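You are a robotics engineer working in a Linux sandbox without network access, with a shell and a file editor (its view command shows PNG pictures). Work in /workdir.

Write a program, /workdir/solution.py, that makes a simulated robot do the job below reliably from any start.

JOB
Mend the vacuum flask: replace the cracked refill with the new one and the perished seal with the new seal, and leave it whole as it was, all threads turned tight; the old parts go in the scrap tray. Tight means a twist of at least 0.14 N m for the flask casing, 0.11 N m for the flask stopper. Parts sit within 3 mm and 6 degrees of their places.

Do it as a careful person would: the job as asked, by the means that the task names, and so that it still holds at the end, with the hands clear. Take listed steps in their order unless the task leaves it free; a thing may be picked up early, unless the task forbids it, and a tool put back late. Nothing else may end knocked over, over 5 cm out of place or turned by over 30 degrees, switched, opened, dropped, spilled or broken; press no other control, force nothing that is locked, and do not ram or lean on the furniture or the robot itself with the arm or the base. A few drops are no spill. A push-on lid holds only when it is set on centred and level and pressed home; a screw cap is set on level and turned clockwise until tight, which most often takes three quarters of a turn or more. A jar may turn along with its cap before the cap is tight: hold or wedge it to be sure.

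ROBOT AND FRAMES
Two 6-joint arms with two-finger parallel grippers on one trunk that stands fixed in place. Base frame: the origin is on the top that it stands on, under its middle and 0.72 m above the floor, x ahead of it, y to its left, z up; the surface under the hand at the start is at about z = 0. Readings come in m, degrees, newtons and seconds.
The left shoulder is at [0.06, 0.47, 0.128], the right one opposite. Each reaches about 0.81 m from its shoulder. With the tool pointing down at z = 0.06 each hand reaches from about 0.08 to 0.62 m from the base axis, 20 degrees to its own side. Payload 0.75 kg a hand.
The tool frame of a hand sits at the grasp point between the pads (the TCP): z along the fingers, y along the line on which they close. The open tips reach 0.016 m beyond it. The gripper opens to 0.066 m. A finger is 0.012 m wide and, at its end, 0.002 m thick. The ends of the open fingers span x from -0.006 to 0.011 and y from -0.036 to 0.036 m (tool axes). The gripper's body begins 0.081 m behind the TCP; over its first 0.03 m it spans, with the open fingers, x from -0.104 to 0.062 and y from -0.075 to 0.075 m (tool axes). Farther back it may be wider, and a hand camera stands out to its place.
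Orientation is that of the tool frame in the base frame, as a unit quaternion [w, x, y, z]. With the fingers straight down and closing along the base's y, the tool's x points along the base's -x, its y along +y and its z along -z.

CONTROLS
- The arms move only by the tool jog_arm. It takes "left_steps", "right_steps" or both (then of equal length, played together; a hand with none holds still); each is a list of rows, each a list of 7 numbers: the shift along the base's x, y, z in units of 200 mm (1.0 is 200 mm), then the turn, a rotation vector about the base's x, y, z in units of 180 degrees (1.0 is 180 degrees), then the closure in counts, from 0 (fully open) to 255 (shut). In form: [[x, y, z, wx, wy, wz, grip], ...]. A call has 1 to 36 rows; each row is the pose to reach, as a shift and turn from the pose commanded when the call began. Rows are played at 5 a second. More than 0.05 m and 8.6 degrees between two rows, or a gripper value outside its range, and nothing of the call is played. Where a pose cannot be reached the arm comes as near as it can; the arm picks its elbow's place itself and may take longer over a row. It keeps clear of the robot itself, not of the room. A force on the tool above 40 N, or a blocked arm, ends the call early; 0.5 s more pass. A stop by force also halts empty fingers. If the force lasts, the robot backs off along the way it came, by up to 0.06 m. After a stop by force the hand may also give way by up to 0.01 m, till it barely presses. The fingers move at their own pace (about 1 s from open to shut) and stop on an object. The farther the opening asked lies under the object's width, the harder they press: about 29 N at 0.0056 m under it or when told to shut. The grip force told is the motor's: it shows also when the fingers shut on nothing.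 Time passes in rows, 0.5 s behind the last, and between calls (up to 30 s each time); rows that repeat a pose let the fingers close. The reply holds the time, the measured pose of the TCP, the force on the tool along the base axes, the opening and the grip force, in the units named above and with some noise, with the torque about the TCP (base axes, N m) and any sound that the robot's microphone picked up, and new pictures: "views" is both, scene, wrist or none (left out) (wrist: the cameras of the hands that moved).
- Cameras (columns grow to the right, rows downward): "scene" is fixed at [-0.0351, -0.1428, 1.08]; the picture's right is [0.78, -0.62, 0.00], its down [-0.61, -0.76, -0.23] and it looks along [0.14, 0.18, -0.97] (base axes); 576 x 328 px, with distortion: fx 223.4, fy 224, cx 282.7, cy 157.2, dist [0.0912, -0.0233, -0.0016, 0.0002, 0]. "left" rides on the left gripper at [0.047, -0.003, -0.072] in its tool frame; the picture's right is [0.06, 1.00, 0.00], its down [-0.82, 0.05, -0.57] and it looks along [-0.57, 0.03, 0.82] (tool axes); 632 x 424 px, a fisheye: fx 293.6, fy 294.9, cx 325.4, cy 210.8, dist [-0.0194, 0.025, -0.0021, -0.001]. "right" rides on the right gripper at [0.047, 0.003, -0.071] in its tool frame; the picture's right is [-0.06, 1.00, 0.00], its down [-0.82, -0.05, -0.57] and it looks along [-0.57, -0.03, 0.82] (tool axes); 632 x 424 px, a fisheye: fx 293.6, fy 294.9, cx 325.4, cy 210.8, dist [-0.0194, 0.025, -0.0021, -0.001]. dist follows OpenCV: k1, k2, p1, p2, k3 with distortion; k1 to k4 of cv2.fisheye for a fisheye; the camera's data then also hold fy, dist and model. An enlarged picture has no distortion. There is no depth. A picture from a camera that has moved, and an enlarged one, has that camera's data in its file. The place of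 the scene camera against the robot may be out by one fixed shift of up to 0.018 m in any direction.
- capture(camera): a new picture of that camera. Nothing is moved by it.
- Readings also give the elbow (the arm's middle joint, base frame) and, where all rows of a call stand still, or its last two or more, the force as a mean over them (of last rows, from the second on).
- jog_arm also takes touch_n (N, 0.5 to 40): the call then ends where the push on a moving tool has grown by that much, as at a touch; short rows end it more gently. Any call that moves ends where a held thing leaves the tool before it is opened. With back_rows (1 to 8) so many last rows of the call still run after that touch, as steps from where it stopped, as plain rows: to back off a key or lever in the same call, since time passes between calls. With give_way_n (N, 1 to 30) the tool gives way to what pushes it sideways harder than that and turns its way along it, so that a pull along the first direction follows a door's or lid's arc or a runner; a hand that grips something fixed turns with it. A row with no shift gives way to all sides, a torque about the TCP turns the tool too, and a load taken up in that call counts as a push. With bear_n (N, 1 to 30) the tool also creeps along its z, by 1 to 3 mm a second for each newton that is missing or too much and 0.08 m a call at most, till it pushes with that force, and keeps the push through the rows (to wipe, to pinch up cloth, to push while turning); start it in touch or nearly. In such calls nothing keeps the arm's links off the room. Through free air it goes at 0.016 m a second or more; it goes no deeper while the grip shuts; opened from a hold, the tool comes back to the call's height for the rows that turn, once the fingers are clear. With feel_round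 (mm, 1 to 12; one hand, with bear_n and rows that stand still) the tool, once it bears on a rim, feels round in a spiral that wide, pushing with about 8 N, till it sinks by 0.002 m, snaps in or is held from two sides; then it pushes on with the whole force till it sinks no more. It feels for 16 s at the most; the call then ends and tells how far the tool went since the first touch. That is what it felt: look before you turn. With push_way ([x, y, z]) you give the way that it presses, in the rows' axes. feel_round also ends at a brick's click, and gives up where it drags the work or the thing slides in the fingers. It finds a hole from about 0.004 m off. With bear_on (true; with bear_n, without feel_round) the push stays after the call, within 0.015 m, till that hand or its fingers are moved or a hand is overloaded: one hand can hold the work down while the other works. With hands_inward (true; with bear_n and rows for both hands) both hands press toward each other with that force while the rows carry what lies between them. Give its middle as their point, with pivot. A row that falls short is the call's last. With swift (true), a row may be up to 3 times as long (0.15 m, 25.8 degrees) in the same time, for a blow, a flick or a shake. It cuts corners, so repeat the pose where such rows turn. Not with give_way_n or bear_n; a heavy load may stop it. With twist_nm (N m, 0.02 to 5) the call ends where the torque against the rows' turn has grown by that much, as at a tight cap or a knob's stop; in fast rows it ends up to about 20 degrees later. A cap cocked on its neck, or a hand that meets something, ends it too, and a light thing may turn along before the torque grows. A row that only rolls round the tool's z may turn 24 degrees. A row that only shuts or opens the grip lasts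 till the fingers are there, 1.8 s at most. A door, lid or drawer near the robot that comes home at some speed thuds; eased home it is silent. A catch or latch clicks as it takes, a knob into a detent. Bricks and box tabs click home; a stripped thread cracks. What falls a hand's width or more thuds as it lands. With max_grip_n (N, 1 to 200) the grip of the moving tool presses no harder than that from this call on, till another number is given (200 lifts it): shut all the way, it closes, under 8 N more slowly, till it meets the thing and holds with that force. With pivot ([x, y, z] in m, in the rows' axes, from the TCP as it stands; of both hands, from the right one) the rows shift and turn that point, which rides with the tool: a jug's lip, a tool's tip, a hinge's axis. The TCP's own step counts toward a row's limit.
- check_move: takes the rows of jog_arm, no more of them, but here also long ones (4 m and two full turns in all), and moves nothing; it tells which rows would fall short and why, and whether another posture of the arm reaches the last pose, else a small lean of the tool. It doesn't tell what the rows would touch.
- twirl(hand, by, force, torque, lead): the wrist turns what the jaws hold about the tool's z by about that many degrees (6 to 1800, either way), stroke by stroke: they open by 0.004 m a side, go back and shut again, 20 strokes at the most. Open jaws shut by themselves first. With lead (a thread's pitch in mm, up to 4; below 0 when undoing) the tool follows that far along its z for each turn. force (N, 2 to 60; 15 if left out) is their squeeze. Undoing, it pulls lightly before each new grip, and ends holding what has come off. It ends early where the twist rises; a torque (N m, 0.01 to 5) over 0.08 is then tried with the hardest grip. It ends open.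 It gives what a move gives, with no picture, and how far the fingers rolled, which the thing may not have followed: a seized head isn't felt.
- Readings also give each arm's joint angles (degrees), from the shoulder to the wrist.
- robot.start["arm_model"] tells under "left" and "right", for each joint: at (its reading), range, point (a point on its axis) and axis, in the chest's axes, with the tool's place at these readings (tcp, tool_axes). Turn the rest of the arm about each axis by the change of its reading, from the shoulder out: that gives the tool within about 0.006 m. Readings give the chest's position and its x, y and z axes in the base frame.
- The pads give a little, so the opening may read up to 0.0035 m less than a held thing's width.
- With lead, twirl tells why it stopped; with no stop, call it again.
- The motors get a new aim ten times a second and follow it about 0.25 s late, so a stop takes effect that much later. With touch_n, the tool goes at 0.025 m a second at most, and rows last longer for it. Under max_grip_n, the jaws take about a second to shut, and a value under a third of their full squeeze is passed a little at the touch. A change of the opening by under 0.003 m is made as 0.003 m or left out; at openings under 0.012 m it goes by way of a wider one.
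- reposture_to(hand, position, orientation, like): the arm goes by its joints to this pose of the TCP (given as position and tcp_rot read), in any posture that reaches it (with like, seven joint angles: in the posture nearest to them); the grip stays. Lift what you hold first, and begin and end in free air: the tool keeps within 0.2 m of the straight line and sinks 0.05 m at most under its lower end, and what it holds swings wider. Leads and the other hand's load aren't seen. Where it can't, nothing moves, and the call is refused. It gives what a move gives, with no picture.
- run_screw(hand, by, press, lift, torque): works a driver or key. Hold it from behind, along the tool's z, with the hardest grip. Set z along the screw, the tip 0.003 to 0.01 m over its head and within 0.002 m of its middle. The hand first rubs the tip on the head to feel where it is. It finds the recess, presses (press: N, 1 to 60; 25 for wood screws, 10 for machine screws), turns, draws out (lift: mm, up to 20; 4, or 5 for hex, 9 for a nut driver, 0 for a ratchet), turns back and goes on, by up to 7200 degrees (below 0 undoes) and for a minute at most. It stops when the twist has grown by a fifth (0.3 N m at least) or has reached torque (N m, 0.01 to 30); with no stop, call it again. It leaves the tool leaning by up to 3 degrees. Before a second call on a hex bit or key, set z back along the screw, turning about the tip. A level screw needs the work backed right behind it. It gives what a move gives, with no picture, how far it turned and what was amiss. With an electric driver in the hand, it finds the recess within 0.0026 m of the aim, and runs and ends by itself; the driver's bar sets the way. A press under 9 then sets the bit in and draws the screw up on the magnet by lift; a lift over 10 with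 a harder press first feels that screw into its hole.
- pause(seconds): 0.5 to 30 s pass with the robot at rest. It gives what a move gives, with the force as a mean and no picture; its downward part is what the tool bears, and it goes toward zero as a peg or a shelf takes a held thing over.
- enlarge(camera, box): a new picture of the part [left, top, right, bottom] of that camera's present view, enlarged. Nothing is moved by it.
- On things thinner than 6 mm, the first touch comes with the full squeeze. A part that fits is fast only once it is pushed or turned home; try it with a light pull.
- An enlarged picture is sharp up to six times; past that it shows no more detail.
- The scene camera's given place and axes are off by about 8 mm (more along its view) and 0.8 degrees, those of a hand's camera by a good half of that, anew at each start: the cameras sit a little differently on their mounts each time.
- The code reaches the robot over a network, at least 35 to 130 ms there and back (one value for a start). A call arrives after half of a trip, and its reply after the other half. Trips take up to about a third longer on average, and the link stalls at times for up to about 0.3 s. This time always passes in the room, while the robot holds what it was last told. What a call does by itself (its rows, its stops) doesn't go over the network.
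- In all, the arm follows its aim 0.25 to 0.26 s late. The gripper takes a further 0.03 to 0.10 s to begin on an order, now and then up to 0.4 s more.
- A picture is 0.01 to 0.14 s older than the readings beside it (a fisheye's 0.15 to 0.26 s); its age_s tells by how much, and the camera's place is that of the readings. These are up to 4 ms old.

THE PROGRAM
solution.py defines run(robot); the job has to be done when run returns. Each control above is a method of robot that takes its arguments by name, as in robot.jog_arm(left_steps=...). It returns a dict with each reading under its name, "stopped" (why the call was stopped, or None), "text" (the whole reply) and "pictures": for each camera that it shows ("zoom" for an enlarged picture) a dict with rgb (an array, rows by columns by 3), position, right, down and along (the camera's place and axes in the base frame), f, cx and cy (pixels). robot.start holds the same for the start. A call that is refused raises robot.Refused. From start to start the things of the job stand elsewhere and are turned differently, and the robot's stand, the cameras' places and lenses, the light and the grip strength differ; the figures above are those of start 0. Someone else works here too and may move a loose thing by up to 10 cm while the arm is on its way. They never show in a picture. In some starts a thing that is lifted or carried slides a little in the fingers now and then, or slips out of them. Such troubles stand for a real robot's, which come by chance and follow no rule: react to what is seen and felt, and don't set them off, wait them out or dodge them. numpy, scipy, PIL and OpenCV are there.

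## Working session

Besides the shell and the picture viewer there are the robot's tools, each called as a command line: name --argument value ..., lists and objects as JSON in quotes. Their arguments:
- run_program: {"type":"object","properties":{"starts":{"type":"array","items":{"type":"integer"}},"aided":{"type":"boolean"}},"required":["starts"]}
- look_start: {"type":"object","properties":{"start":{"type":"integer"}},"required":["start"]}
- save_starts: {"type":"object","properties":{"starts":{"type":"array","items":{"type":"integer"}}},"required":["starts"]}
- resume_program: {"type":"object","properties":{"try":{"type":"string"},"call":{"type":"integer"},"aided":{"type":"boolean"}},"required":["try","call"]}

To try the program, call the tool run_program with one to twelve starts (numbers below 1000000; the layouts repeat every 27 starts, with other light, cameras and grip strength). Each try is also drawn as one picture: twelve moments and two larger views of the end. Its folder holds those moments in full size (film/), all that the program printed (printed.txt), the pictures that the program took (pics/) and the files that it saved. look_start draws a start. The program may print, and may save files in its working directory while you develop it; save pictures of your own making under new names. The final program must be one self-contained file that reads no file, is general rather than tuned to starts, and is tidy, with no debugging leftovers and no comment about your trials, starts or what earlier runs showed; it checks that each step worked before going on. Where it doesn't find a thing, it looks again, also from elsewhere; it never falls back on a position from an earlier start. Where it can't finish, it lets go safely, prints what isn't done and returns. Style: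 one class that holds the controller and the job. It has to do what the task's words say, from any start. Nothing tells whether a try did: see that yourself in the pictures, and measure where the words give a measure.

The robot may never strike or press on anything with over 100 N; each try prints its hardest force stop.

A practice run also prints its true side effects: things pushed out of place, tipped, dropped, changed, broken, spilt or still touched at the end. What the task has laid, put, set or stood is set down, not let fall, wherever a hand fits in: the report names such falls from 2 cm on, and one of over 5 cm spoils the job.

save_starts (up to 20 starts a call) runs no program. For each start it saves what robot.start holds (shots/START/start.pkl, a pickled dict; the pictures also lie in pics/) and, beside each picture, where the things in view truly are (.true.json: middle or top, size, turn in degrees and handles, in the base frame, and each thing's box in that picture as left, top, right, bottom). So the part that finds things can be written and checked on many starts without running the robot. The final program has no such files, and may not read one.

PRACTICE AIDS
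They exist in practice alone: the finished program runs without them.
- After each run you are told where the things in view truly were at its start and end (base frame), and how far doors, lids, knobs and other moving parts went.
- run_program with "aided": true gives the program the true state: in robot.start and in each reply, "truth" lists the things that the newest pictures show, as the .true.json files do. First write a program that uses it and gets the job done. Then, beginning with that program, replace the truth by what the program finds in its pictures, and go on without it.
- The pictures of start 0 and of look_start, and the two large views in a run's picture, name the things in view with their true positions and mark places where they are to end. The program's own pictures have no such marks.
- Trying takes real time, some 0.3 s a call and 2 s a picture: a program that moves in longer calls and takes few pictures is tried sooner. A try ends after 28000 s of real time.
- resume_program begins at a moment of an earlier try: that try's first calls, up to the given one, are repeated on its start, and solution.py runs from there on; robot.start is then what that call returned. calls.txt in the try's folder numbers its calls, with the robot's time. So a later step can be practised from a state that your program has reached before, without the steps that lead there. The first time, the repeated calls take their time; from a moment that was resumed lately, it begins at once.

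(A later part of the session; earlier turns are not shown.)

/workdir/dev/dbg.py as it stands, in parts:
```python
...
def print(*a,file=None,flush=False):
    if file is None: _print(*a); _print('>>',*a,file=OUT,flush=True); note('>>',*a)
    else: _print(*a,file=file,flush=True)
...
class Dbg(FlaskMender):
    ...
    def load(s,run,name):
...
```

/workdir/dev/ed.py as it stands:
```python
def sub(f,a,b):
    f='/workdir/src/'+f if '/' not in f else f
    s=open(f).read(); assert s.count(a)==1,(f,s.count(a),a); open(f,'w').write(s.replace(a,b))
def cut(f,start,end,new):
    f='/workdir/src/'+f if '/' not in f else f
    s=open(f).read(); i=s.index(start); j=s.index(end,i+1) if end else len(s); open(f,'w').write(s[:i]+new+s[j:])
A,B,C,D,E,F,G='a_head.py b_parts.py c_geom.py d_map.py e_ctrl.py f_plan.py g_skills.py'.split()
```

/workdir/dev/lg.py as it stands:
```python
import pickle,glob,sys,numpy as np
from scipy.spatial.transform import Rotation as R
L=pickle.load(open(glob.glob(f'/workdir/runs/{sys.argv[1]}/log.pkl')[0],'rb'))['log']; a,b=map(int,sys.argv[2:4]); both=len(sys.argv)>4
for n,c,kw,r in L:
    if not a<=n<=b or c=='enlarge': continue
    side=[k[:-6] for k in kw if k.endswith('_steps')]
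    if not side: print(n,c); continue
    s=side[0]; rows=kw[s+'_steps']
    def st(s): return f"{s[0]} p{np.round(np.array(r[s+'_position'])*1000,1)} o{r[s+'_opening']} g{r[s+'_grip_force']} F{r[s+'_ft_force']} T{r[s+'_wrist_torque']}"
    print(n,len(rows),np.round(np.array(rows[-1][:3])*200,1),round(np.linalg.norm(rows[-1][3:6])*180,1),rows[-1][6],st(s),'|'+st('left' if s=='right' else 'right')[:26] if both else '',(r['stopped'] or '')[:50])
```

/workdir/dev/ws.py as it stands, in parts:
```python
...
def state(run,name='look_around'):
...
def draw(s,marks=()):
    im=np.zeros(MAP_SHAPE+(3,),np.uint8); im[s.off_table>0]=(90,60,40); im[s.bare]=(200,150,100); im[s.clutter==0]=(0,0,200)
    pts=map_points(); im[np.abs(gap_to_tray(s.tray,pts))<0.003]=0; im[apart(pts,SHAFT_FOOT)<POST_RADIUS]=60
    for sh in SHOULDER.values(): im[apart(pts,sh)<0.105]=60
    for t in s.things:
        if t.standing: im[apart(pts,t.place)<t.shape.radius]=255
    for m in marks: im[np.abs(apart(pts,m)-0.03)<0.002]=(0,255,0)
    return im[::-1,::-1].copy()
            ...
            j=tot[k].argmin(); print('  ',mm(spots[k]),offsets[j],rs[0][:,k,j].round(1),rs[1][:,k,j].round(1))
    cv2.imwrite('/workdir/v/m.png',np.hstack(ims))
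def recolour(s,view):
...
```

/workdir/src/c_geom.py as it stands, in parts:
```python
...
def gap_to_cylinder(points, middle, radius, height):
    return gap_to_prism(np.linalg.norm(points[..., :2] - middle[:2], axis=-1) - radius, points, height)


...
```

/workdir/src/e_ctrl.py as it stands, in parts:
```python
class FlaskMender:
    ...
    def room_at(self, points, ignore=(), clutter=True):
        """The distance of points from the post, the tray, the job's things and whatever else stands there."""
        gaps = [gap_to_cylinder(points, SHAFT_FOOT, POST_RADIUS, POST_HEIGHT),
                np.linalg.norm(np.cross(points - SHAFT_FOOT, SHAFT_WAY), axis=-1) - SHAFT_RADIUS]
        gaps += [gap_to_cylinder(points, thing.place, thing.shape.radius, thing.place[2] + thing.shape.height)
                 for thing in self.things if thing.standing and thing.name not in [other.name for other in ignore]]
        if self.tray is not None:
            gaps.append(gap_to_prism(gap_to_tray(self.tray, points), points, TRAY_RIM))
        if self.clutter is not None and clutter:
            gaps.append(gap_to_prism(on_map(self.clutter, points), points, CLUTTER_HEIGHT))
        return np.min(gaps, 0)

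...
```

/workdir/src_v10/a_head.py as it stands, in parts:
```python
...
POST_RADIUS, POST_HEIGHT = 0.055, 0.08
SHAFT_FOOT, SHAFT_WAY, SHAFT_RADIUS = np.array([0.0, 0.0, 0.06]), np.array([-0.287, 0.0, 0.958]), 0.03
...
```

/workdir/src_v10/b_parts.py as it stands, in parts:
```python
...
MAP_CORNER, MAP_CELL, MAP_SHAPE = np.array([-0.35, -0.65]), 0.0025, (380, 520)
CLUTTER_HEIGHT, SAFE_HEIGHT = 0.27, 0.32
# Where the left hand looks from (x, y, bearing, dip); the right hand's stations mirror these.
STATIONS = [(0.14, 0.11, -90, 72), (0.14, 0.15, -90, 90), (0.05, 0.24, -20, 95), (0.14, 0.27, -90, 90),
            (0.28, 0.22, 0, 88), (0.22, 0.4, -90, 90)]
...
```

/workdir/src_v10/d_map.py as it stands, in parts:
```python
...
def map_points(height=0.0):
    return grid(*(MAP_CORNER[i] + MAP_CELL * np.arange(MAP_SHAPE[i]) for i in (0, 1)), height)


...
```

```bash
cd /workdir; python3 dev/lg.py 076_start445 470 484; ls runs/076_start445; cat dev/off.py; cat dev/m.sh; cat dev/dbg.py | head -120
```

```text
470 capture
471 12 [86.3 36.7 -1.5] 70.1 0 l p[149.8 270.7 331.8] o0.0661 g0.0 F[0.6, -2.7, 1.8] T[0.11, 0.14, 0.01]  
472 pause
473 capture
474 6 [ 75.3 136.    0.8] 1.5 0 l p[227.1 406.8 333.3] o0.0661 g0.0 F[1.6, -2.0, 2.8] T[-0.12, -0.1, 0.0]  
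475 21 [ -37.3  124.6 -259.9] 82.0 0 r p[ 185.2 -265.7   85.9] o0.0655 g0.2 F[-0.5, 0.5, 1.8] T[-0.01, 0.07, 0.0]  
476 pause
478 22 [  39.8 -129.6  253.1] 82.1 0 r p[ 226.6 -395.4  336.5] o0.0655 g0.0 F[1.8, 0.5, 2.3] T[-0.08, 0.1, -0.03]  
479 36 [-154.  -637.9  -21.6] 72.5 0 l p[541.7 299.3 303.7] o0.0658 g0.1 F[-3.6, -0.9, 3.7] T[0.05, -0.05, 0.27]  stopped in row 16 (left hand): the force on the to
480 pause
481 2 [0. 0. 0.] 0.0 0 l p[541.6 299.3 303.5] o0.0658 g0.1 F[-1.0, -1.3, 3.4] T[-0.02, 0.06, 0.23]  
482 2 [0. 0. 0.] 0.0 0 l p[541.6 299.4 303.5] o0.0658 g0.0 F[-1.3, -1.9, 4.3] T[-0.02, 0.04, 0.2]  
483 2 [0. 0. 0.] 0.0 0 r p[ 226.6 -395.4  335.8] o0.0655 g0.1 F[-1.2, 0.6, -0.8] T[-0.05, -0.02, 0.0]  
484 2 [0. 0. 0.] 0.0 0 r p[ 226.6 -395.4  335.7] o0.0655 g0.1 F[-0.5, 0.1, 0.5] T[-0.06, 0.02, 0.01]  
calls.txt
film
film.png
fit043.jpg
fit048.jpg
fit060.jpg
fit084.jpg
fit088.jpg
fit093.jpg
fit121.jpg
fit289.jpg
fit292.jpg
fit314.jpg
fit324.jpg
fit329.jpg
fit338.jpg
fit356.jpg
fit359.jpg
fit383.jpg
fit422.jpg
fit427.jpg
fit477.jpg
fit488.jpg
fit492.jpg
fit500.jpg
fit508.jpg
fit511.jpg
fit515.jpg
fit525.jpg
fit529.jpg
fit532.jpg
fit556.jpg
fit559.jpg
fit572.jpg
fit578.jpg
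fit590.jpg
fit610.jpg
fit614.jpg
fit625.jpg
fit629.jpg
fit640.jpg
fit662.jpg
fit665.jpg
fit670.jpg
fit683.jpg
fit696.jpg
fit699.jpg
fit702.jpg
fit713.jpg
fit717.jpg
fit809.jpg
fit829.jpg
log.pkl
more.txt
out.txt
pics
printed.txt
snap410.jpg
snap413.jpg
snap416.jpg
snap419.jpg
snap464.jpg
snap467.jpg
snap470.jpg
snap473.jpg
snap554.jpg
snap563.jpg
snap566.jpg
snap569.jpg
snap627.jpg
snap660.jpg
solution.py
state_finish.pkl
state_fit_new_refill.pkl
state_fit_new_seal.pkl
state_grip_flask.pkl
state_look_around.pkl
state_park_casing.pkl
state_pull_old_seal.pkl
state_put_casing_on.pkl
state_scrap_old_refill.pkl
state_scrap_old_seal.pkl
state_tighten_casing.pkl
state_unscrew_casing.pkl
import sys,glob,pickle
sys.path.insert(0,'/workdir')
src=''.join(open(f).read() for f in sorted(glob.glob('/workdir/src/*.py')))
exec(compile(src,'src','exec'))
from mont import mont
np.set_printoptions(precision=4, suppress=True, linewidth=200)
def mm(v): return (np.asarray(v)*1000).round(1)
SURV=sorted(glob.glob('/workdir/runs/02[01]_start*/survey.pkl'))
def load(f):
    d=pickle.load(open(f,'rb')); d['views']=[Record(**v) for v in d['views']]; return d
def bgr(a): return cv2.cvtColor(a,cv2.COLOR_RGB2BGR).copy()
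#!/bin/bash
cd /workdir; cat src/*.py dev/dbg.py "$@" > solution.py; python3 -m pyflakes solution.py 2>/dev/null; python3 -c "import ast;ast.parse(open('/workdir/solution.py').read())"

import pickle, os, time, traceback
np.set_printoptions(precision=4, suppress=True, linewidth=200)
OUT=open('out.txt','w'); LOG=open('more.txt','w')
def say(*a): print(*a,file=OUT,flush=True); note(*a)
_print=print
def note(*a): _print(*a,file=LOG,flush=True)
def print(*a,file=None,flush=False):
    if file is None: _print(*a); _print('>>',*a,file=OUT,flush=True); note('>>',*a)
    else: _print(*a,file=file,flush=True)
def mm(v): return (np.asarray(v)*1000).round(1)
SHAPES=dict(FLASK=FLASK,CASING=CASING,REFILL=REFILL,NEW_SEAL=NEW_SEAL,OLD_SEAL=OLD_SEAL,SEALED=SEALED,UNSEALED=UNSEALED,FOOT=FOOT)
for _k,_v in SHAPES.items(): _v.key=_k
class Dbg(FlaskMender):
    skip=()
    def __init__(s,robot):
        s.n=0; s.k=0; s.truth={}; s.log=[]; s.fits=[]; s.quiet=False; s.was={}
        if 'left' not in (robot.start.get('pictures') or {}) or 'right' not in robot.start['pictures']: robot.start['pictures']=pickle.load(open('/workdir/shots/0/start.pkl','rb'))['pictures']
        super().__init__(robot); s.note(robot.start)
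    def note(s,r):
        for t in r.get('truth') or []:
            if 'centre' in t:
                n=t['name']; old=s.truth.get(n); s.truth[n]=t
                if old and np.linalg.norm(np.subtract(old['centre'],t['centre']))>0.012 and not any(h.load and apart(s.pose(h)[0],np.array(t['centre']))<0.05 for h in s.hands): (say if n in('flask foot','scrap tray') or old['foot_top_z'][0]<0.003 else note)(f'   ~~ [{s.n}] {n} moved',old['centre'],t['centre'],'tilt',t['tilt'])
    def call(s,control,**kw):
        s.n+=1
        try: r=super().call(control,**kw)
        except s.robot.Refused as e: say(f'   !! [{s.n}] REFUSED',control,str(e)[:300]); raise
        s.note(r); s.log.append((s.n,control,kw,{k:v for k,v in r.items() if k not in('pictures','text')}))
        odd=[x[:110] for x in r['text'].split('\n') if not x.startswith(('left_','right_','chest','time_s','left joints','right joints','truth','stops so far')) and 'times; it has' not in x and x.strip() and x!='taken']
        if odd: (note if 'torque grew' in odd[0] and len(odd)==1 else say)(f'   !! [{s.n}]',control,odd)
        return r
    def show(s,h,tag='',out=say):
        L=s.reading; p,R=s.pose(h); n=h.side
        out(f"[{s.n}] {tag} {n[0]} p={mm(p)} z={np.degrees(R[:2,2]).round(1)} F={L[n+'_ft_force']} T={L[n+'_wrist_torque']} o={L[n+'_opening']} gf={L[n+'_grip_force']}")
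    def tr(s,*names,out=say):
        for n,t in s.truth.items():
            if any(a in n for a in names) and 'carton' not in n: out('   T',n,t['centre'],'yaw',t['yaw'],'tilt',t['tilt'],t['foot_top_z'])
    def snap(s,h,tag=None):
        s.call('pause',seconds=0.5); r=s.call('capture',camera=h if isinstance(h,str) else h.side); rgb=list(r['pictures'].values())[0]['rgb']
        cv2.imwrite(f'snap{s.n:03d}{tag or ""}.jpg',cv2.cvtColor(rgb,cv2.COLOR_RGB2BGR))
    def keep(s,h,points,margin,tag):
        v=s.close_up(h,np.array(points),margin); cv2.imwrite(f'snap{s.n:03d}{tag}.jpg',cv2.cvtColor(v.rgb,cv2.COLOR_RGB2BGR)); s.fits.append(dict(name=tag,n=s.n,view=plain(v),truth=dict(s.truth))); return v
    def plan_route(s,hand,goal):
        c,g=super().plan_route(hand,goal)
        if g<0.012: (say if g<0.004 else note)(f'   [{s.n}] route {hand.side} gap {g*1000:.0f} to',mm(s.pose(hand,goal)[0]))
        return c,g
    def travel(s,hand,point,axes,*a,**k):
        if np.isnan(s.solve(hand,point,axes)).any(): say(f'   [{s.n}] first branch out',mm(point),np.degrees(inverse(hand.side,point-axes@PINCH-hand.errors[6:9],axes)-hand.errors[:6]).round())
        r=super().travel(hand,point,axes,*a,**k); d=np.degrees(s.joints(hand)-s.solve(hand,point,axes))
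        if np.abs(d).max()>6: say(f'   [{s.n}] travel ended off',d.round(0),'at',np.degrees(s.joints(hand)).round(0))
        return r
    def casing_height(s,*a):
        h=super().casing_height(*a); note(f'   [{s.n}] casing edge {h*1000:.1f}'); return h
    def grip(s,h,width,force=200):
        super().grip(h,width,force)
        if not width: s.show(h,'grip',note)
    def push_down(s,h,point,*a,**k):
        r=super().push_down(h,point,*a,**k); s.show(h,f'pushed {r} off {mm(s.pose(h)[0]-point)}',note); return r
    def press_top(s,*a):
        r=super().press_top(*a); note(f'   [{s.n}] proud',mm(r)); return r
    def overview(s,h):
        v=super().overview(h); s.lastview=v
        if s.worker: s.fits.append(dict(name='over',n=s.n,view=plain(v),truth=dict(s.truth))); cv2.imwrite(f'snap{s.n:03d}.jpg',cv2.cvtColor(v.rgb,cv2.COLOR_RGB2BGR))
        return v
    def place_tray(s,*a):
        super().place_tray(*a); t=s.truth.get('scrap tray'); e=mm(s.tray.place[:2]-t['centre'][:2]) if t else np.zeros(2)
        (say if np.abs(e).max()>20 else note)(f'   [{s.n}] tray merit {s.tray.merit:.2f} err',e,t and (s.tray.bearing-t['yaw'])%180-90)
    def debug_slid(s,view,hand,found):
        b,a=s.load_pose(hand); (say if np.linalg.norm(found.base-b)>0.005 or found.merit<1.2 else note)(f'   [{s.n}] slid? {hand.load.shape.key} best {found.share:.2f} {found.rim_share:.2f} {found.merit:.2f} off',mm(found.base-b),'swing %.0f'%np.degrees(np.arccos(min(1,a@found.axis))))
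        s.fits.append(dict(name='slid'+hand.load.shape.key,n=s.n,view=plain(view),base=found.base,axis=found.axis,place=b,truth=dict(s.truth),pose=s.pose(hand),load=(hand.load.base,hand.load.axis)))
    def debug_middle(s,view,found):
        m=found.base+found.axis*(FLASK.grip-found.base[2]); (say if found.share<0.65 else note)(f'   [{s.n}] middle {found.share:.2f} off',mm(m-s.flask.place)[:2],'base z',mm(found.base[2]),'tilt',np.degrees(found.axis[:2]).round(1),'hand',mm(s.pose(s.worker)[0]-m))
    def debug_neck(s,base,axis): note(f'   [{s.n}] on neck',mm(base-s.flask.place-SEAL_SEAT*UP),np.degrees(axis[:2]).round(1)); s.tr('new seal','new refill',out=note)
    def debug_stage(s,view,thing,shares):
        (note if shares[0]>shares[1]+0.15 and thing is s.seal else say)(f'   [{s.n}] stage {thing.name}',np.round(shares,2)); cv2.imwrite(f'snap{s.n:03d}.jpg',cv2.cvtColor(view.rgb,cv2.COLOR_RGB2BGR))
    def debug_fallen(s,thing,fits): say(f'   [{s.n}] fallen',[(round(f.share,2),mm(f.middle).round().tolist(),round(bearing_of(f.axis))) for f in fits])
    def debug_clings(s,h): s.show(h,'CLINGS')
    def debug_twists(s,t): note('   twists',t)
    def debug_trouble(s):
        note(traceback.format_exc()); say(f'   [{s.n}] at',' < '.join(f.name for f in traceback.extract_tb(__import__('sys').exc_info()[2])[:0:-1] if f.name!='require'))
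        for h in s.hands: s.show(h,out=note)
        s.tr('flask','refill','seal',out=note); s.troubles=getattr(s,'troubles',0)+1
        if s.troubles>MAXTROUBLE: raise KeyboardInterrupt
    def debug_peak(s,thing,place,merit): (say if 0.05<merit<0.14 and thing.name[:2] in ('pe','cr') else note)(f'   peak {thing.name}',mm(place),round(merit,2))
    def debug_surprise(s,x):
        if x>12 and not s.quiet: (say if x>25 else note)(f'      [{s.n}] surprise {x:.0f}')
    def debug_fit(s,view,thing,found,shape=None):
        s.quiet=view.fisheye is not None
        if s.quiet: return
        s.k+=1; im=cv2.cvtColor(view.rgb,cv2.COLOR_RGB2BGR).copy(); shape=shape or thing.shape
        for p in project(view,outline(view,shape,found.base,found.axis)[0]): cv2.circle(im,(int(p[0]*8),int(p[1]*8)),9,(0,255,0),-1,cv2.LINE_AA,3)
        cv2.imwrite(f'fit{s.n:03d}.jpg',im); h=shape.height
        (say if found.share<0.66 else note)(f'   [{s.n}] fit {view.hand.side[0]} {shape.key} {found.share:.2f} off',mm(found.base+found.axis*h-thing.place-UP*h),'tilt',np.degrees(found.axis[:2]).round(1))
        s.fits.append(dict(name=shape.key,n=s.n,view=plain(view),base=found.base,axis=found.axis,place=thing.place.copy(),truth=dict(s.truth)))
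    def debug_load(s,view,carrier,found):
        b,a=s.load_pose(carrier); shape=carrier.load.shape; im=cv2.cvtColor(view.rgb,cv2.COLOR_RGB2BGR).copy()
        for p in project(view,outline(view,shape,found.base,found.axis)[0]): cv2.circle(im,(int(p[0]*8),int(p[1]*8)),9,(0,255,0),-1,cv2.LINE_AA,3)
        cv2.imwrite(f'fit{s.n:03d}.jpg',im)
        (say if view.hand is not carrier and (found.share<0.7 or np.linalg.norm(found.base-b)>0.005) else note)(f'   [{s.n}] load {view.hand.side[0]} sees {shape.key} {found.share:.2f} {found.rim_share:.2f} off',mm(found.base-b),'tilt',np.degrees(found.axis[:2]).round(1),'was',np.degrees(a[:2]).round(1))
        s.fits.append(dict(name='load'+shape.key,n=s.n,view=plain(view),base=found.base,axis=found.axis,place=b,truth=dict(s.truth)))
    def save(s,name):
        d={k:v for k,v in vars(s).items() if k not in('robot','log','fits','reading','skip','lastview','troubles','play')}
        pickle.dump(d,open(f'state_{name}.pkl','wb')); note(f'== saved {name} at call {s.n} t={s.reading["time_s"]}'); s.marks=getattr(s,'marks',[])+[f'{name[:14]} {s.n}']
    def load(s,run,name):
        import glob
        vars(s).update(pickle.load(open(glob.glob(f'/workdir/runs/{run}/state_{name}.pkl')[0],'rb'))); s.marks=[]; s.in_trouble=False; s.refitting=name in('fit_new_refill','fit_new_seal','put_casing_on','tighten_casing')
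        for h in s.hands:
            h.errors=s.belief[h.slots[0]:h.slots[-1]+1]
            if h.load: h.load.shape=SHAPES[h.load.shape.key]
        for t in s.things: t.place=s.belief[t.slots[0]:t.slots[-1]+1]; t.shape=SHAPES[t.shape.key]; t.stage=dict((a,c) for a,b,c in THINGS)[t.name]; t.lying=getattr(t,'lying',None)
        for a,b in (('side','tray_side'),('closed','closed_height'),('rest','holder_rest')):
            if s.work and hasattr(s.work,a): setattr(s,b,getattr(s.work,a))
        for v in s.overviews:
            if not hasattr(v,'table_colour'): v.table_colour=v.hand.table_colour
        s.skip=name
    def attempt(s,step,*a):
        if s.skip:
            if step.__name__==s.skip: s.skip=()
            return True
```

```bash
cd /workdir/dev; cat > /tmp/x40.py <<'E'
from ws import *
import os
runs=sorted(os.path.basename(r) for r in glob.glob('/workdir/runs/07[36]_start*'))
ims=[]
for run in runs:
    s=state(run); pts=map_points(); on=s.off_table>0
    print(run,int(run[-3:])%27,'table x',pts[on][:,0].min().round(3),pts[on][:,0].max().round(3),'y',pts[on][:,1].min().round(2),pts[on][:,1].max().round(2), 'far at y=-.3,0,.3',[pts[on&(np.abs(pts[...,1]-y)<0.01)][:,0].max().round(3) for y in(-.3,0,.3)])
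    im=draw(s); cv2.putText(im,run,(10,20),0,0.6,(255,255,255),1); ims.append(cv2.resize(im,None,fx=.6,fy=.6))
while len(ims)%6: ims.append(ims[0]*0)
cv2.imwrite('/workdir/v/m.png',np.vstack([np.hstack(ims[i:i+6]) for i in range(0,len(ims),6)]))
E
python3 -c "exec(open('/tmp/x40.py').read())"; grep -n "479\|478\|477" ../runs/076_start445/more.txt | head
```

```text
073_start432 0 table x -0.085 0.598 y -0.65 0.59 far at y=-.3,0,.3 [np.float64(0.598), np.float64(0.598), np.float64(0.598)]
073_start433 1 table x -0.07 0.598 y -0.65 0.59 far at y=-.3,0,.3 [np.float64(0.598), np.float64(0.598), np.float64(0.598)]
073_start434 2 table x -0.35 0.23 y -0.64 0.65 far at y=-.3,0,.3 [np.float64(0.23), np.float64(0.228), np.float64(0.225)]
073_start435 3 table x -0.082 0.598 y -0.65 0.59 far at y=-.3,0,.3 [np.float64(0.598), np.float64(0.598), np.float64(0.598)]
073_start436 4 table x -0.077 0.598 y -0.65 0.65 far at y=-.3,0,.3 [np.float64(0.598), np.float64(0.598), np.float64(0.598)]
073_start437 5 table x -0.075 0.598 y -0.65 0.65 far at y=-.3,0,.3 [np.float64(0.598), np.float64(0.598), np.float64(0.562)]
073_start438 6 table x -0.13 0.598 y -0.65 0.64 far at y=-.3,0,.3 [np.float64(0.592), np.float64(0.595), np.float64(0.598)]
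073_start439 7 table x -0.35 0.322 y -0.64 0.65 far at y=-.3,0,.3 [np.float64(0.322), np.float64(0.322), np.float64(0.322)]
073_start440 8 table x -0.35 0.325 y -0.58 0.65 far at y=-.3,0,.3 [np.float64(0.322), np.float64(0.325), np.float64(0.325)]
073_start441 9 table x -0.077 0.598 y -0.65 0.58 far at y=-.3,0,.3 [np.float64(0.598), np.float64(0.598), np.float64(0.598)]
073_start442 10 table x -0.065 0.598 y -0.58 0.65 far at y=-.3,0,.3 [np.float64(0.598), np.float64(0.598), np.float64(0.598)]
073_start443 11 table x -0.125 0.598 y -0.63 0.65 far at y=-.3,0,.3 [np.float64(0.59), np.float64(0.595), np.float64(0.55)]
076_start444 12 table x -0.075 0.598 y -0.65 0.65 far at y=-.3,0,.3 [np.float64(0.598), np.float64(0.598), np.float64(0.568)]
076_start445 13 table x -0.175 0.562 y -0.65 0.57 far at y=-.3,0,.3 [np.float64(0.545), np.float64(0.552), np.float64(0.56)]
076_start446 14 table x -0.35 0.23 y -0.65 0.65 far at y=-.3,0,.3 [np.float64(0.228), np.float64(0.23), np.float64(0.23)]
076_start447 15 table x -0.07 0.598 y -0.65 0.58 far at y=-.3,0,.3 [np.float64(0.598), np.float64(0.598), np.float64(0.598)]
076_start448 16 table x -0.075 0.598 y -0.65 0.65 far at y=-.3,0,.3 [np.float64(0.598), np.float64(0.598), np.float64(0.575)]
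076_start449 17 table x -0.067 0.598 y -0.65 0.65 far at y=-.3,0,.3 [np.float64(0.598), np.float64(0.598), np.float64(0.598)]
076_start450 18 table x -0.35 0.3 y -0.6 0.63 far at y=-.3,0,.3 [np.float64(0.295), np.float64(0.285), np.float64(0.27)]
076_start451 19 table x -0.067 0.598 y -0.65 0.65 far at y=-.3,0,.3 [np.float64(0.598), np.float64(0.598), np.float64(0.598)]
076_start452 20 table x -0.35 0.275 y -0.63 0.65 far at y=-.3,0,.3 [np.float64(0.275), np.float64(0.27), np.float64(0.268)]
076_start453 21 table x -0.35 0.32 y -0.64 0.65 far at y=-.3,0,.3 [np.float64(0.32), np.float64(0.32), np.float64(0.32)]
076_start454 22 table x -0.35 0.322 y -0.64 0.65 far at y=-.3,0,.3 [np.float64(0.322), np.float64(0.32), np.float64(0.315)]
076_start455 23 table x -0.35 0.268 y -0.53 0.65 far at y=-.3,0,.3 [np.float64(0.268), np.float64(0.268), np.float64(0.268)]
137:   [477] fit r FOOT 0.85 off [-0.4 -0.8  1.9] tilt [-0.9 -0.2]
138:   [477] route right gap 8 to [ 220. -400.  320.]
139:   [478] route left gap 2 to [ 149.7 -205.2   48. ]
140:   !! [479] jog_arm ['stopped in row 16 (left hand): the force on the tool passed its limit at 56 N (the readings are from after the']
173:   [479] at play < follow < travel < travel < take_from_side < take_hold < fetch < fit_new_refill
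174:[479]  l p=[547.6 296.6 294.6] z=[38.6  3.8] F=[-3.6, -0.9, 3.7] T=[0.05, -0.05, 0.27] o=0.0658 gf=0.1
175:[479]  r p=[ 221.3 -400.1  317.9] z=[-0.8 -0.2] F=[-0.4, -0.5, 1.1] T=[0.0, 0.03, -0.01] o=0.0655 gf=0.1
```

View /workdir/v/m.png

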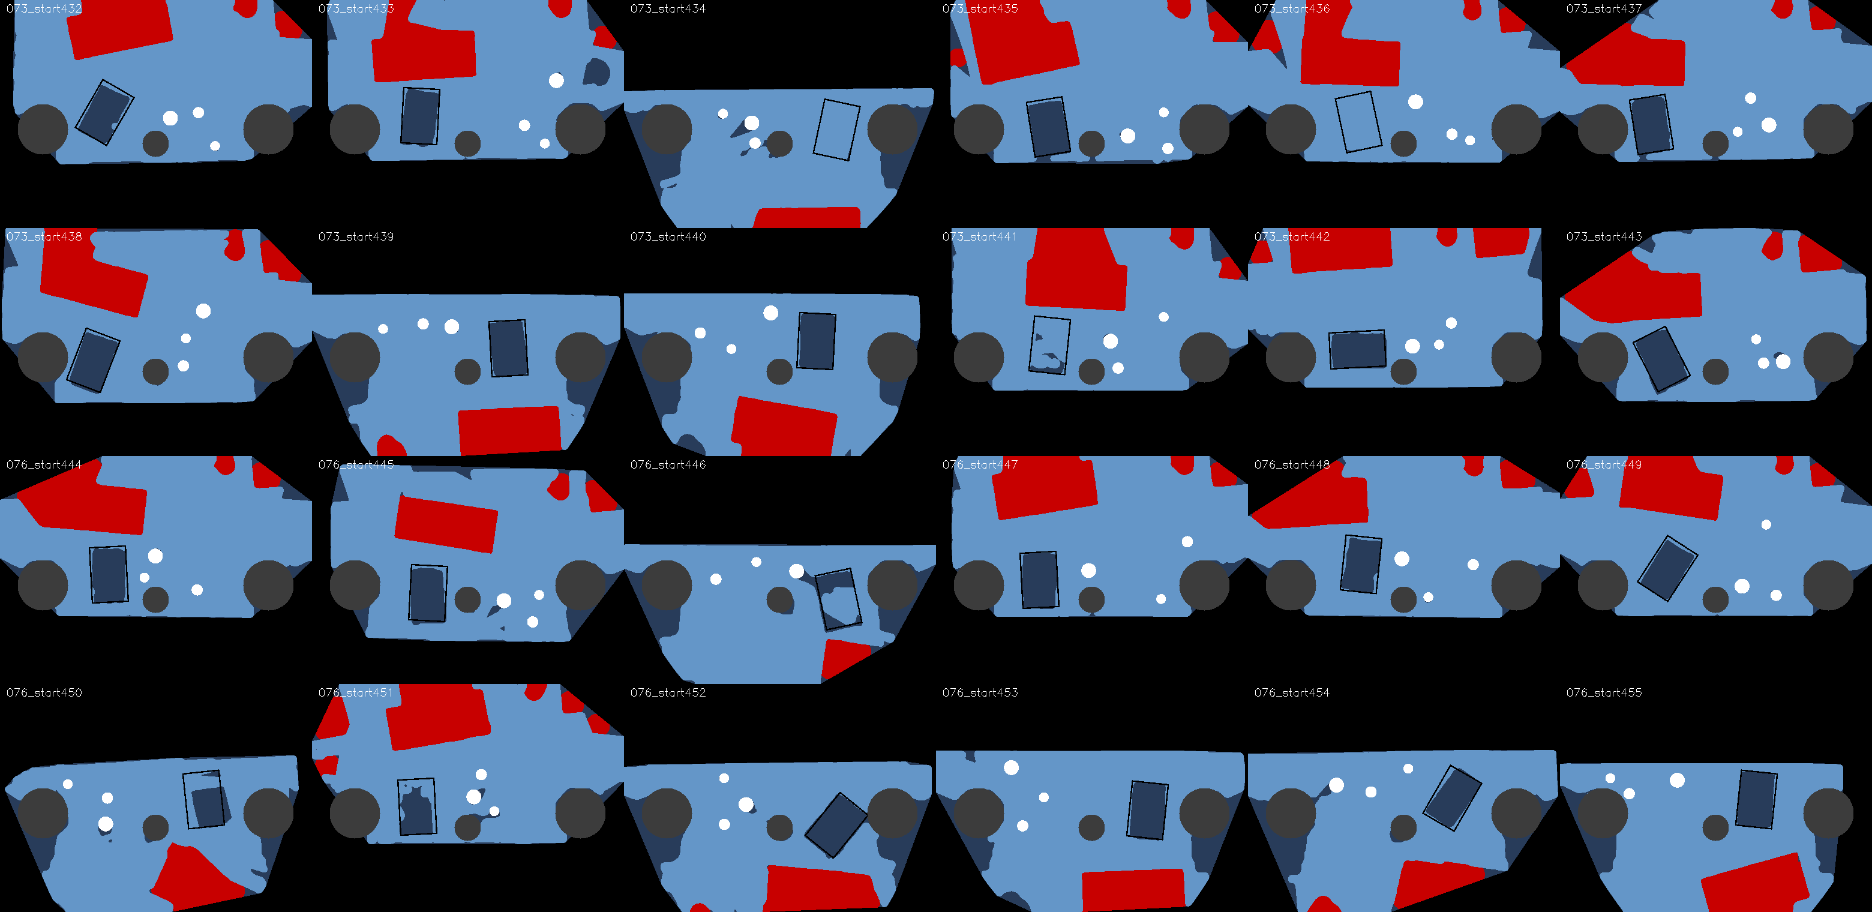

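```bash
cd /workdir/dev; cat > /tmp/e.py <<'E'
from ed import *
sub(B,'CLUTTER_HEIGHT, SAFE_HEIGHT = 0.27, 0.32','CLUTTER_HEIGHT, SAFE_HEIGHT = 0.27, 0.32\n# How far ahead an arm may go: a wall may stand behind the table.\nFARTHEST = 0.52')
sub(E,'''        gaps = [gap_to_cylinder(points, SHAFT_FOOT, POST_RADIUS, POST_HEIGHT),
''','''        gaps = [FARTHEST - points[..., 0], gap_to_cylinder(points, SHAFT_FOOT, POST_RADIUS, POST_HEIGHT),
''')
sub(E,"The distance of points from the post, the tray, the job's things and whatever else stands there.","The distance of points from the wall, the post, the tray, the job's things and whatever else is there.")
E
python3 -c "exec(open('/tmp/e.py').read())"; cd ..; cat runs/076_start450/out.txt | cut -c1-260; echo; cat runs/076_start455/out.txt | cut -c1-260; echo; cat runs/076_start454/out.txt | cut -c1-260
```

```text
   [121] fit l CASING 0.59 off [0.2 2.2 1.8] tilt [0.1 0.2]
   [121] fit l CASING 0.57 off [0.2 1.8 1.4] tilt [ 0.4 -0.2]
>> unscrew_casing: the casing is no longer in its place
   [121] at reach_round < swing_back < stroke < unscrew_casing
   [145] middle 0.60 off [1.3 5.8] base z 28.5 tilt [ 0.2 -0.1] hand [-1.3 -3.6 -1.1]
   [167] middle 0.54 off [0.6 2.5] base z 26.1 tilt [-2.4  2.3] hand [-1.9  0.9  3.1]
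   [179] middle 0.48 off [2.6 3.3] base z 27.3 tilt [-0.6  0. ] hand [-0.8 -2.9  2. ]
   [193] middle 0.64 off [1.  6.4] base z 31.1 tilt [0.7 0.8] hand [-2.7 -3.2  2.5]
   [270] middle 0.51 off [1.1 6.9] base z 20.6 tilt [0.2 0.9] hand [-1.9 -0.2  4.8]
   [291] slid? CASING best 0.82 0.82 1.55 off [-3.7  3.7  0.3] swing 1
   ~~ [461] perished seal moved [0.197, 0.04, 0.006] [0.223, -0.014, 0.006] tilt 0
   [462] fit r OLD_SEAL 0.00 off [-2.9  4.8 -1.1] tilt [ 0.1 -0. ]
   [462] fit r OLD_SEAL 0.00 off [ 37.  -17.3  -1. ] tilt [-2.7  2.1]
>> Looking for the perished seal.
   [464] travel ended off [  0.   5. -10.  -0.   4.   0.] at [ 75.  26.  29.   1. 125.  -4.]
   [604] stage new refill [0.87 0.29]
   !! [611] jog_arm ["left hand out of reach, approached as far as the arm can: row 1 (row 1: the arm would meet the robot's body; s"]
   !! [612] jog_arm ["left hand out of reach, approached as far as the arm can: row 1 (row 1: the arm would meet the robot's body; s"]
   !! [613] jog_arm ["left hand out of reach, approached as far as the arm can: row 1 (row 1: the arm would meet the robot's body; s"]
   !! [614] jog_arm ["left hand out of reach, approached as far as the arm can: row 1 (row 1: the arm would meet the robot's body; s"]
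   !! [615] jog_arm ["left hand out of reach, approached as far as the arm can: row 1 (row 1: the arm would meet the robot's body; s"]
   !! [616] jog_arm ["left hand out of reach, approached as far as the arm can: row 1 (row 1: the arm would meet the robot's body; s"]
   [720] load r sees CASING 0.67 0.48 off [-1.1  3.2 -0.6] tilt [ 0.6 -1.3] was [ 0.1 -0. ]
   [751] middle 0.00 off [0. 0.] base z 27.0 tilt [0. 0.] hand [-1.8 -3.8  5.6]
>> The casing is tight at 0.37 N m.
>> The flask is mended.
| look_around 40, grip_flask 111, unscrew_casing 279, park_casing 315, pull_old_seal 379, scrap_old_refi 421, scrap_old_seal 522, fit_new_refill 606, fit_new_seal 672, put_casing_on 748, tighten_casing 842, finish 875 | calls 875 t 1151.5

   !! [192] jog_arm ['heard: pop']
   !! [195] jog_arm ['heard: snap']
   !! [305] REFUSED reposture_to it found no way there; nothing moved
   !! [306] REFUSED reposture_to it found no way there; nothing moved
   !! [307] REFUSED reposture_to it found no way there; nothing moved
   !! [308] REFUSED reposture_to it found no way there; nothing moved
   !! [309] REFUSED reposture_to it found no way there; nothing moved
   !! [310] REFUSED reposture_to it found no way there; nothing moved
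   [472] stage new refill [0.84 0.48]
   [474] route left gap 3 to [216.4 448.1  42. ]
   !! [479] jog_arm ["left hand out of reach, approached as far as the arm can: row 1 (row 1: the arm would meet the robot's body; s"]
>> The casing is tight at 0.43 N m.
>> The flask is mended.
| look_around 40, grip_flask 63, unscrew_casing 205, park_casing 237, pull_old_seal 297, scrap_old_refi 344, scrap_old_seal 398, fit_new_refill 474, fit_new_seal 554, put_casing_on 607, tighten_casing 699, finish 729 | calls 729 t 979.9

   !! [401] REFUSED reposture_to it found no way there; nothing moved
   !! [402] REFUSED reposture_to it found no way there; nothing moved
   !! [403] REFUSED reposture_to it found no way there; nothing moved
   !! [404] REFUSED reposture_to it found no way there; nothing moved
   !! [405] REFUSED reposture_to it found no way there; nothing moved
   !! [406] REFUSED reposture_to it found no way there; nothing moved
   !! [408] REFUSED reposture_to it found no way there; nothing moved
   !! [409] REFUSED reposture_to it found no way there; nothing moved
   !! [410] REFUSED reposture_to it found no way there; nothing moved
   !! [411] REFUSED reposture_to it found no way there; nothing moved
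   !! [412] REFUSED reposture_to it found no way there; nothing moved
   !! [413] REFUSED reposture_to it found no way there; nothing moved
   !! [414] REFUSED reposture_to it found no way there; nothing moved
   !! [415] REFUSED reposture_to it found no way there; nothing moved
   !! [416] REFUSED reposture_to it found no way there; nothing moved
   !! [417] REFUSED reposture_to it found no way there; nothing moved
   !! [418] REFUSED reposture_to it found no way there; nothing moved
   !! [419] REFUSED reposture_to it found no way there; nothing moved
   !! [420] REFUSED reposture_to it found no way there; nothing moved
   !! [421] REFUSED reposture_to it found no way there; nothing moved
   !! [422] REFUSED reposture_to it found no way there; nothing moved
   !! [423] REFUSED reposture_to it found no way there; nothing moved
   !! [424] REFUSED reposture_to it found no way there; nothing moved
   !! [425] REFUSED reposture_to it found no way there; nothing moved
   !! [426] REFUSED reposture_to it found no way there; nothing moved
   !! [427] REFUSED reposture_to it found no way there; nothing moved
   !! [428] REFUSED reposture_to it found no way there; nothing moved
   !! [429] REFUSED reposture_to it found no way there; nothing moved
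   !! [430] REFUSED reposture_to it found no way there; nothing moved
   !! [431] REFUSED reposture_to it found no way there; nothing moved
>> scrap_old_refill: the right hand doesn't get to its aim
   [431] at travel < travel < lower_in_tray < <genexpr> < lay_in_tray < scrap_old_refill
   !! [436] REFUSED reposture_to it found no way there; nothing moved
   !! [437] REFUSED reposture_to it found no way there; nothing moved
   !! [438] REFUSED reposture_to it found no way there; nothing moved
   !! [439] REFUSED reposture_to it found no way there; nothing moved
   !! [440] REFUSED reposture_to it found no way there; nothing moved
   !! [441] REFUSED reposture_to it found no way there; nothing moved
   !! [443] REFUSED reposture_to it found no way there; nothing moved
   !! [444] REFUSED reposture_to it found no way there; nothing moved
   !! [445] REFUSED reposture_to it found no way there; nothing moved
   !! [446] REFUSED reposture_to it found no way there; nothing moved
   !! [447] REFUSED reposture_to it found no way there; nothing moved
   !! [448] REFUSED reposture_to it found no way there; nothing moved
   [503] travel ended off [-2.  0. -6.  2.  9. -3.] at [  72.  -14.  131.    4.   68. -166.]
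   [615] stage new refill [0.78 0.53]
>> The casing is tight at 0.37 N m.
>> The flask is mended.
| look_around 40, grip_flask 153, unscrew_casing 295, park_casing 326, pull_old_seal 393, scrap_old_refi 483, scrap_old_seal 536, fit_new_refill 617, fit_new_seal 675, put_casing_on 741, tighten_casing 833, finish 864 | calls 864 t 1021.8
```

```bash
cd /workdir; python3 - <<'E'
import pickle,numpy as np
for run,a,b in (('076_start450',605,620),('076_start455',475,483),('076_start454',397,436)):
    L=pickle.load(open(f'runs/{run}/log.pkl','rb'))['log']
    print(run)
    for n,c,kw,r in L:
        if a<=n<=b:
            side=[k[:-6] for k in kw if k.endswith('_steps')] or [kw.get('hand') or 'left']
            s=side[0]
            print(n,c,s,len(kw.get(s+'_steps',[])),np.round(np.array(r[s+'_position'])*1000),r[s+'_joint angles'],r[s+'_ft_force'])
E
grep -n "^\[*6[01][0-9]\| \[6[01][0-9]" runs/076_start450/more.txt | cut -c1-200; grep -n " \[39[0-9]\| \[4[0-4][0-9]" runs/076_start454/more.txt | grep -v REFUSED | cut -c1-200
```

```text
076_start450
605 pause left 0 [218. 107. 207.] [69.9, 6.0, 0.0, 86.7, -6.9, 85.9, -36.4] [-1.1, 4.3, -1.7]
200:   [604] stage new refill [0.87 0.29]
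201:   [606] fit l UNSEALED 0.86 off [ 1.8  2.  -1.2] tilt [0.2 0. ]
211:   [609] fit l NEW_SEAL 0.80 off [4.6 2.  1. ] tilt [-0.4  0.6]
212:   !! [611] jog_arm ["left hand out of reach, approached as far as the arm can: row 1 (row 1: the arm would meet the robot's body; s"]
213:   !! [612] jog_arm ["left hand out of reach, approached as far as the arm can: row 1 (row 1: the arm would meet the robot's body; s"]
214:   !! [613] jog_arm ["left hand out of reach, approached as far as the arm can: row 1 (row 1: the arm would meet the robot's body; s"]
215:   !! [614] jog_arm ["left hand out of reach, approached as far as the arm can: row 1 (row 1: the arm would meet the robot's body; s"]
216:   !! [615] jog_arm ["left hand out of reach, approached as far as the arm can: row 1 (row 1: the arm would meet the robot's body; s"]
217:   !! [616] jog_arm ["left hand out of reach, approached as far as the arm can: row 1 (row 1: the arm would meet the robot's body; s"]
218:   [618] fit l NEW_SEAL 0.81 off [0.3 0.1 0.3] tilt [-0.1  0.5]
93:   [393] tray merit 0.35 err [-6.5  3.5] 0.0
102:   [399] load r sees REFILL 0.79 0.71 off [-0.3  1.2 -1. ] tilt [-1.1 -1. ] was [-0.   0.2]
158:   [431] at travel < travel < lower_in_tray < <genexpr> < lay_in_tray < scrap_old_refillTraceback (most recent call last):
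  File "<stdin>", line 9, in <module>
KeyError: 'left_position'
```

View /workdir/runs/076_start450/fit121.jpg

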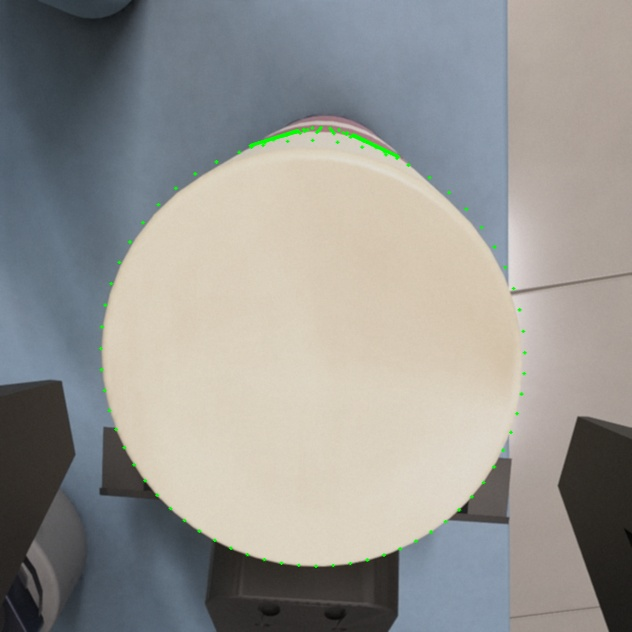

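```bash
cd /workdir; python3 - <<'E'
import pickle,numpy as np
for run,a,b in (('076_start450',605,620),('076_start455',475,483),('076_start454',397,452)):
    L=pickle.load(open(f'runs/{run}/log.pkl','rb'))['log']
    print(run)
    for n,c,kw,r in L:
        if a<=n<=b and c not in('enlarge','capture'):
            side=[k[:-6] for k in kw if k.endswith('_steps')] or [kw.get('hand') or 'left']
            s=side[0]
            print(n,c,s,len(kw.get(s+'_steps',[])),np.round(np.array(r[s+'_position'])*1000),r[s+'_joint angles'],r[s+'_ft_force'])
E
```

```text
076_start450
605 pause left 0 [218. 107. 207.] [69.9, 6.0, 0.0, 86.7, -6.9, 85.9, -36.4] [-1.1, 4.3, -1.7]
607 jog_arm left 16 [210. 387.  64.] [35.6, -28.9, 0.0, 150.4, -6.8, 56.7, -38.1] [0.7, -0.7, 1.8]
608 pause left 0 [209. 388.  63.] [35.5, -28.8, 0.0, 150.6, -6.7, 56.4, -38.2] [0.1, -1.1, 3.1]
610 jog_arm left 10 [214. 389.  61.] [34.7, -26.5, 0.0, 149.5, -7.2, 56.7, -38.2] [0.8, -0.3, 1.9]
611 jog_arm left 1 [212. 389.  50.] [34.9, -25.5, 0.0, 151.4, -7.2, 53.3, -37.9] [0.6, -0.2, 3.4]
612 jog_arm left 1 [212. 389.  49.] [34.9, -25.5, 0.0, 151.5, -7.2, 53.1, -38.0] [0.9, -0.1, 1.7]
613 jog_arm left 1 [212. 389.  49.] [34.9, -25.5, 0.0, 151.5, -7.2, 53.1, -38.0] [1.2, -1.4, 1.0]
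614 jog_arm left 1 [212. 389.  49.] [34.9, -25.5, 0.0, 151.5, -7.2, 53.1, -38.0] [0.8, -0.9, 0.8]
615 jog_arm left 1 [212. 389.  49.] [34.9, -25.5, 0.0, 151.6, -7.2, 53.1, -38.0] [1.1, -0.6, -0.2]
616 jog_arm left 1 [211. 389.  49.] [34.9, -25.5, 0.0, 151.6, -7.2, 53.1, -38.0] [1.8, -1.1, 0.7]
617 pause left 0 [211. 389.  49.] [34.8, -25.5, 0.0, 151.6, -7.2, 53.1, -38.0] [1.1, 0.0, 1.2]
619 jog_arm left 2 [211. 389.  49.] [34.8, -25.4, 0.0, 151.6, -7.2, 53.2, -38.0] [-1.2, 0.6, -0.3]
620 jog_arm left 1 [212. 388.  44.] [34.8, -24.5, 0.0, 152.1, -7.2, 51.5, -37.9] [0.7, -0.6, 2.5]
076_start455
475 jog_arm left 19 [215. 451.  72.] [6.7, -33.5, 0.0, 151.2, 0.3, 60.4, -34.1] [0.4, -0.4, 2.0]
476 pause left 0 [214. 451.  71.] [6.7, -33.5, 0.0, 151.4, 0.4, 60.3, -34.1] [-0.6, -0.1, 2.0]
478 jog_arm left 18 [221. 444.  58.] [9.9, -27.9, 0.0, 150.8, -0.6, 57.4, -31.0] [-0.2, 0.3, 1.8]
479 jog_arm left 1 [219. 446.  45.] [8.8, -26.3, 0.0, 152.9, -0.2, 53.8, -32.4] [0.6, 0.1, 2.4]
480 jog_arm left 1 [218. 446.  45.] [8.8, -26.3, 0.0, 152.9, -0.2, 53.7, -32.5] [0.3, -0.6, 0.4]
481 jog_arm left 1 [218. 446.  44.] [8.7, -26.3, 0.0, 152.9, -0.2, 53.7, -32.5] [-0.7, -0.7, 1.8]
482 pause left 0 [218. 447.  44.] [8.6, -26.2, 0.0, 153.0, -0.2, 53.7, -32.6] [-1.0, 0.1, 2.2]
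076_start454
397 jog_arm right 5 [250. 234. 126.] [80.4, 49.1, 0.0, 63.4, 64.2, -22.8, -60.4] [1.3, 1.9, -4.4]
398 pause left 0 [228. 391. 353.] [21.0, -29.5, 0.0, 93.1, 4.2, 112.9, -68.2] [2.2, -1.0, 1.6]
400 jog_arm right 2 [234. 237. 143.] [79.8, 46.0, 0.0, 64.9, 59.9, -15.4, -46.0] [2.1, 6.6, -4.1]
407 reposture_to right 0 [234. 234. 128.] [79.4, 46.3, 0.0, 66.3, 56.8, -14.5, -42.8] [-0.3, 0.1, 1.1]
432 pause left 0 [227. 391. 353.] [21.0, -29.6, 0.0, 93.3, 4.2, 112.9, -68.2] [0.4, -0.9, 1.1]
433 jog_arm left 2 [227. 391. 353.] [21.0, -29.6, 0.0, 93.3, 4.2, 112.9, -68.2] [1.9, -0.9, 1.4]
434 jog_arm left 2 [227. 391. 353.] [21.0, -29.6, 0.0, 93.3, 4.2, 112.9, -68.2] [0.7, 0.4, 0.6]
435 jog_arm right 2 [234. 232. 122.] [79.4, 46.3, 0.0, 65.5, 71.1, -12.9, -58.0] [-0.1, 0.8, -4.2]
442 reposture_to right 0 [233. 234. 124.] [79.4, 46.3, 0.0, 65.6, 67.6, -12.6, -53.9] [0.9, 5.5, -4.2]
449 jog_arm right 2 [234. 232. 138.] [79.4, 44.9, 0.0, 64.4, 85.5, -12.2, -72.7] [0.0, 1.0, -4.1]
450 reposture_to right 0 [271. 199. 145.] [69.6, 39.5, 0.0, 69.6, 66.2, 11.1, -35.2] [2.3, 6.1, -4.6]
451 jog_arm right 30 [ 141. -191.  120.] [66.3, -10.7, 0.0, 123.8, 12.2, 64.6, 95.0] [0.1, 0.1, 2.0]
452 jog_arm right 3 [ 140. -189.   72.] [65.2, -5.2, 0.0, 128.7, 15.9, 55.5, 91.1] [-0.4, 0.3, 1.2]
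```

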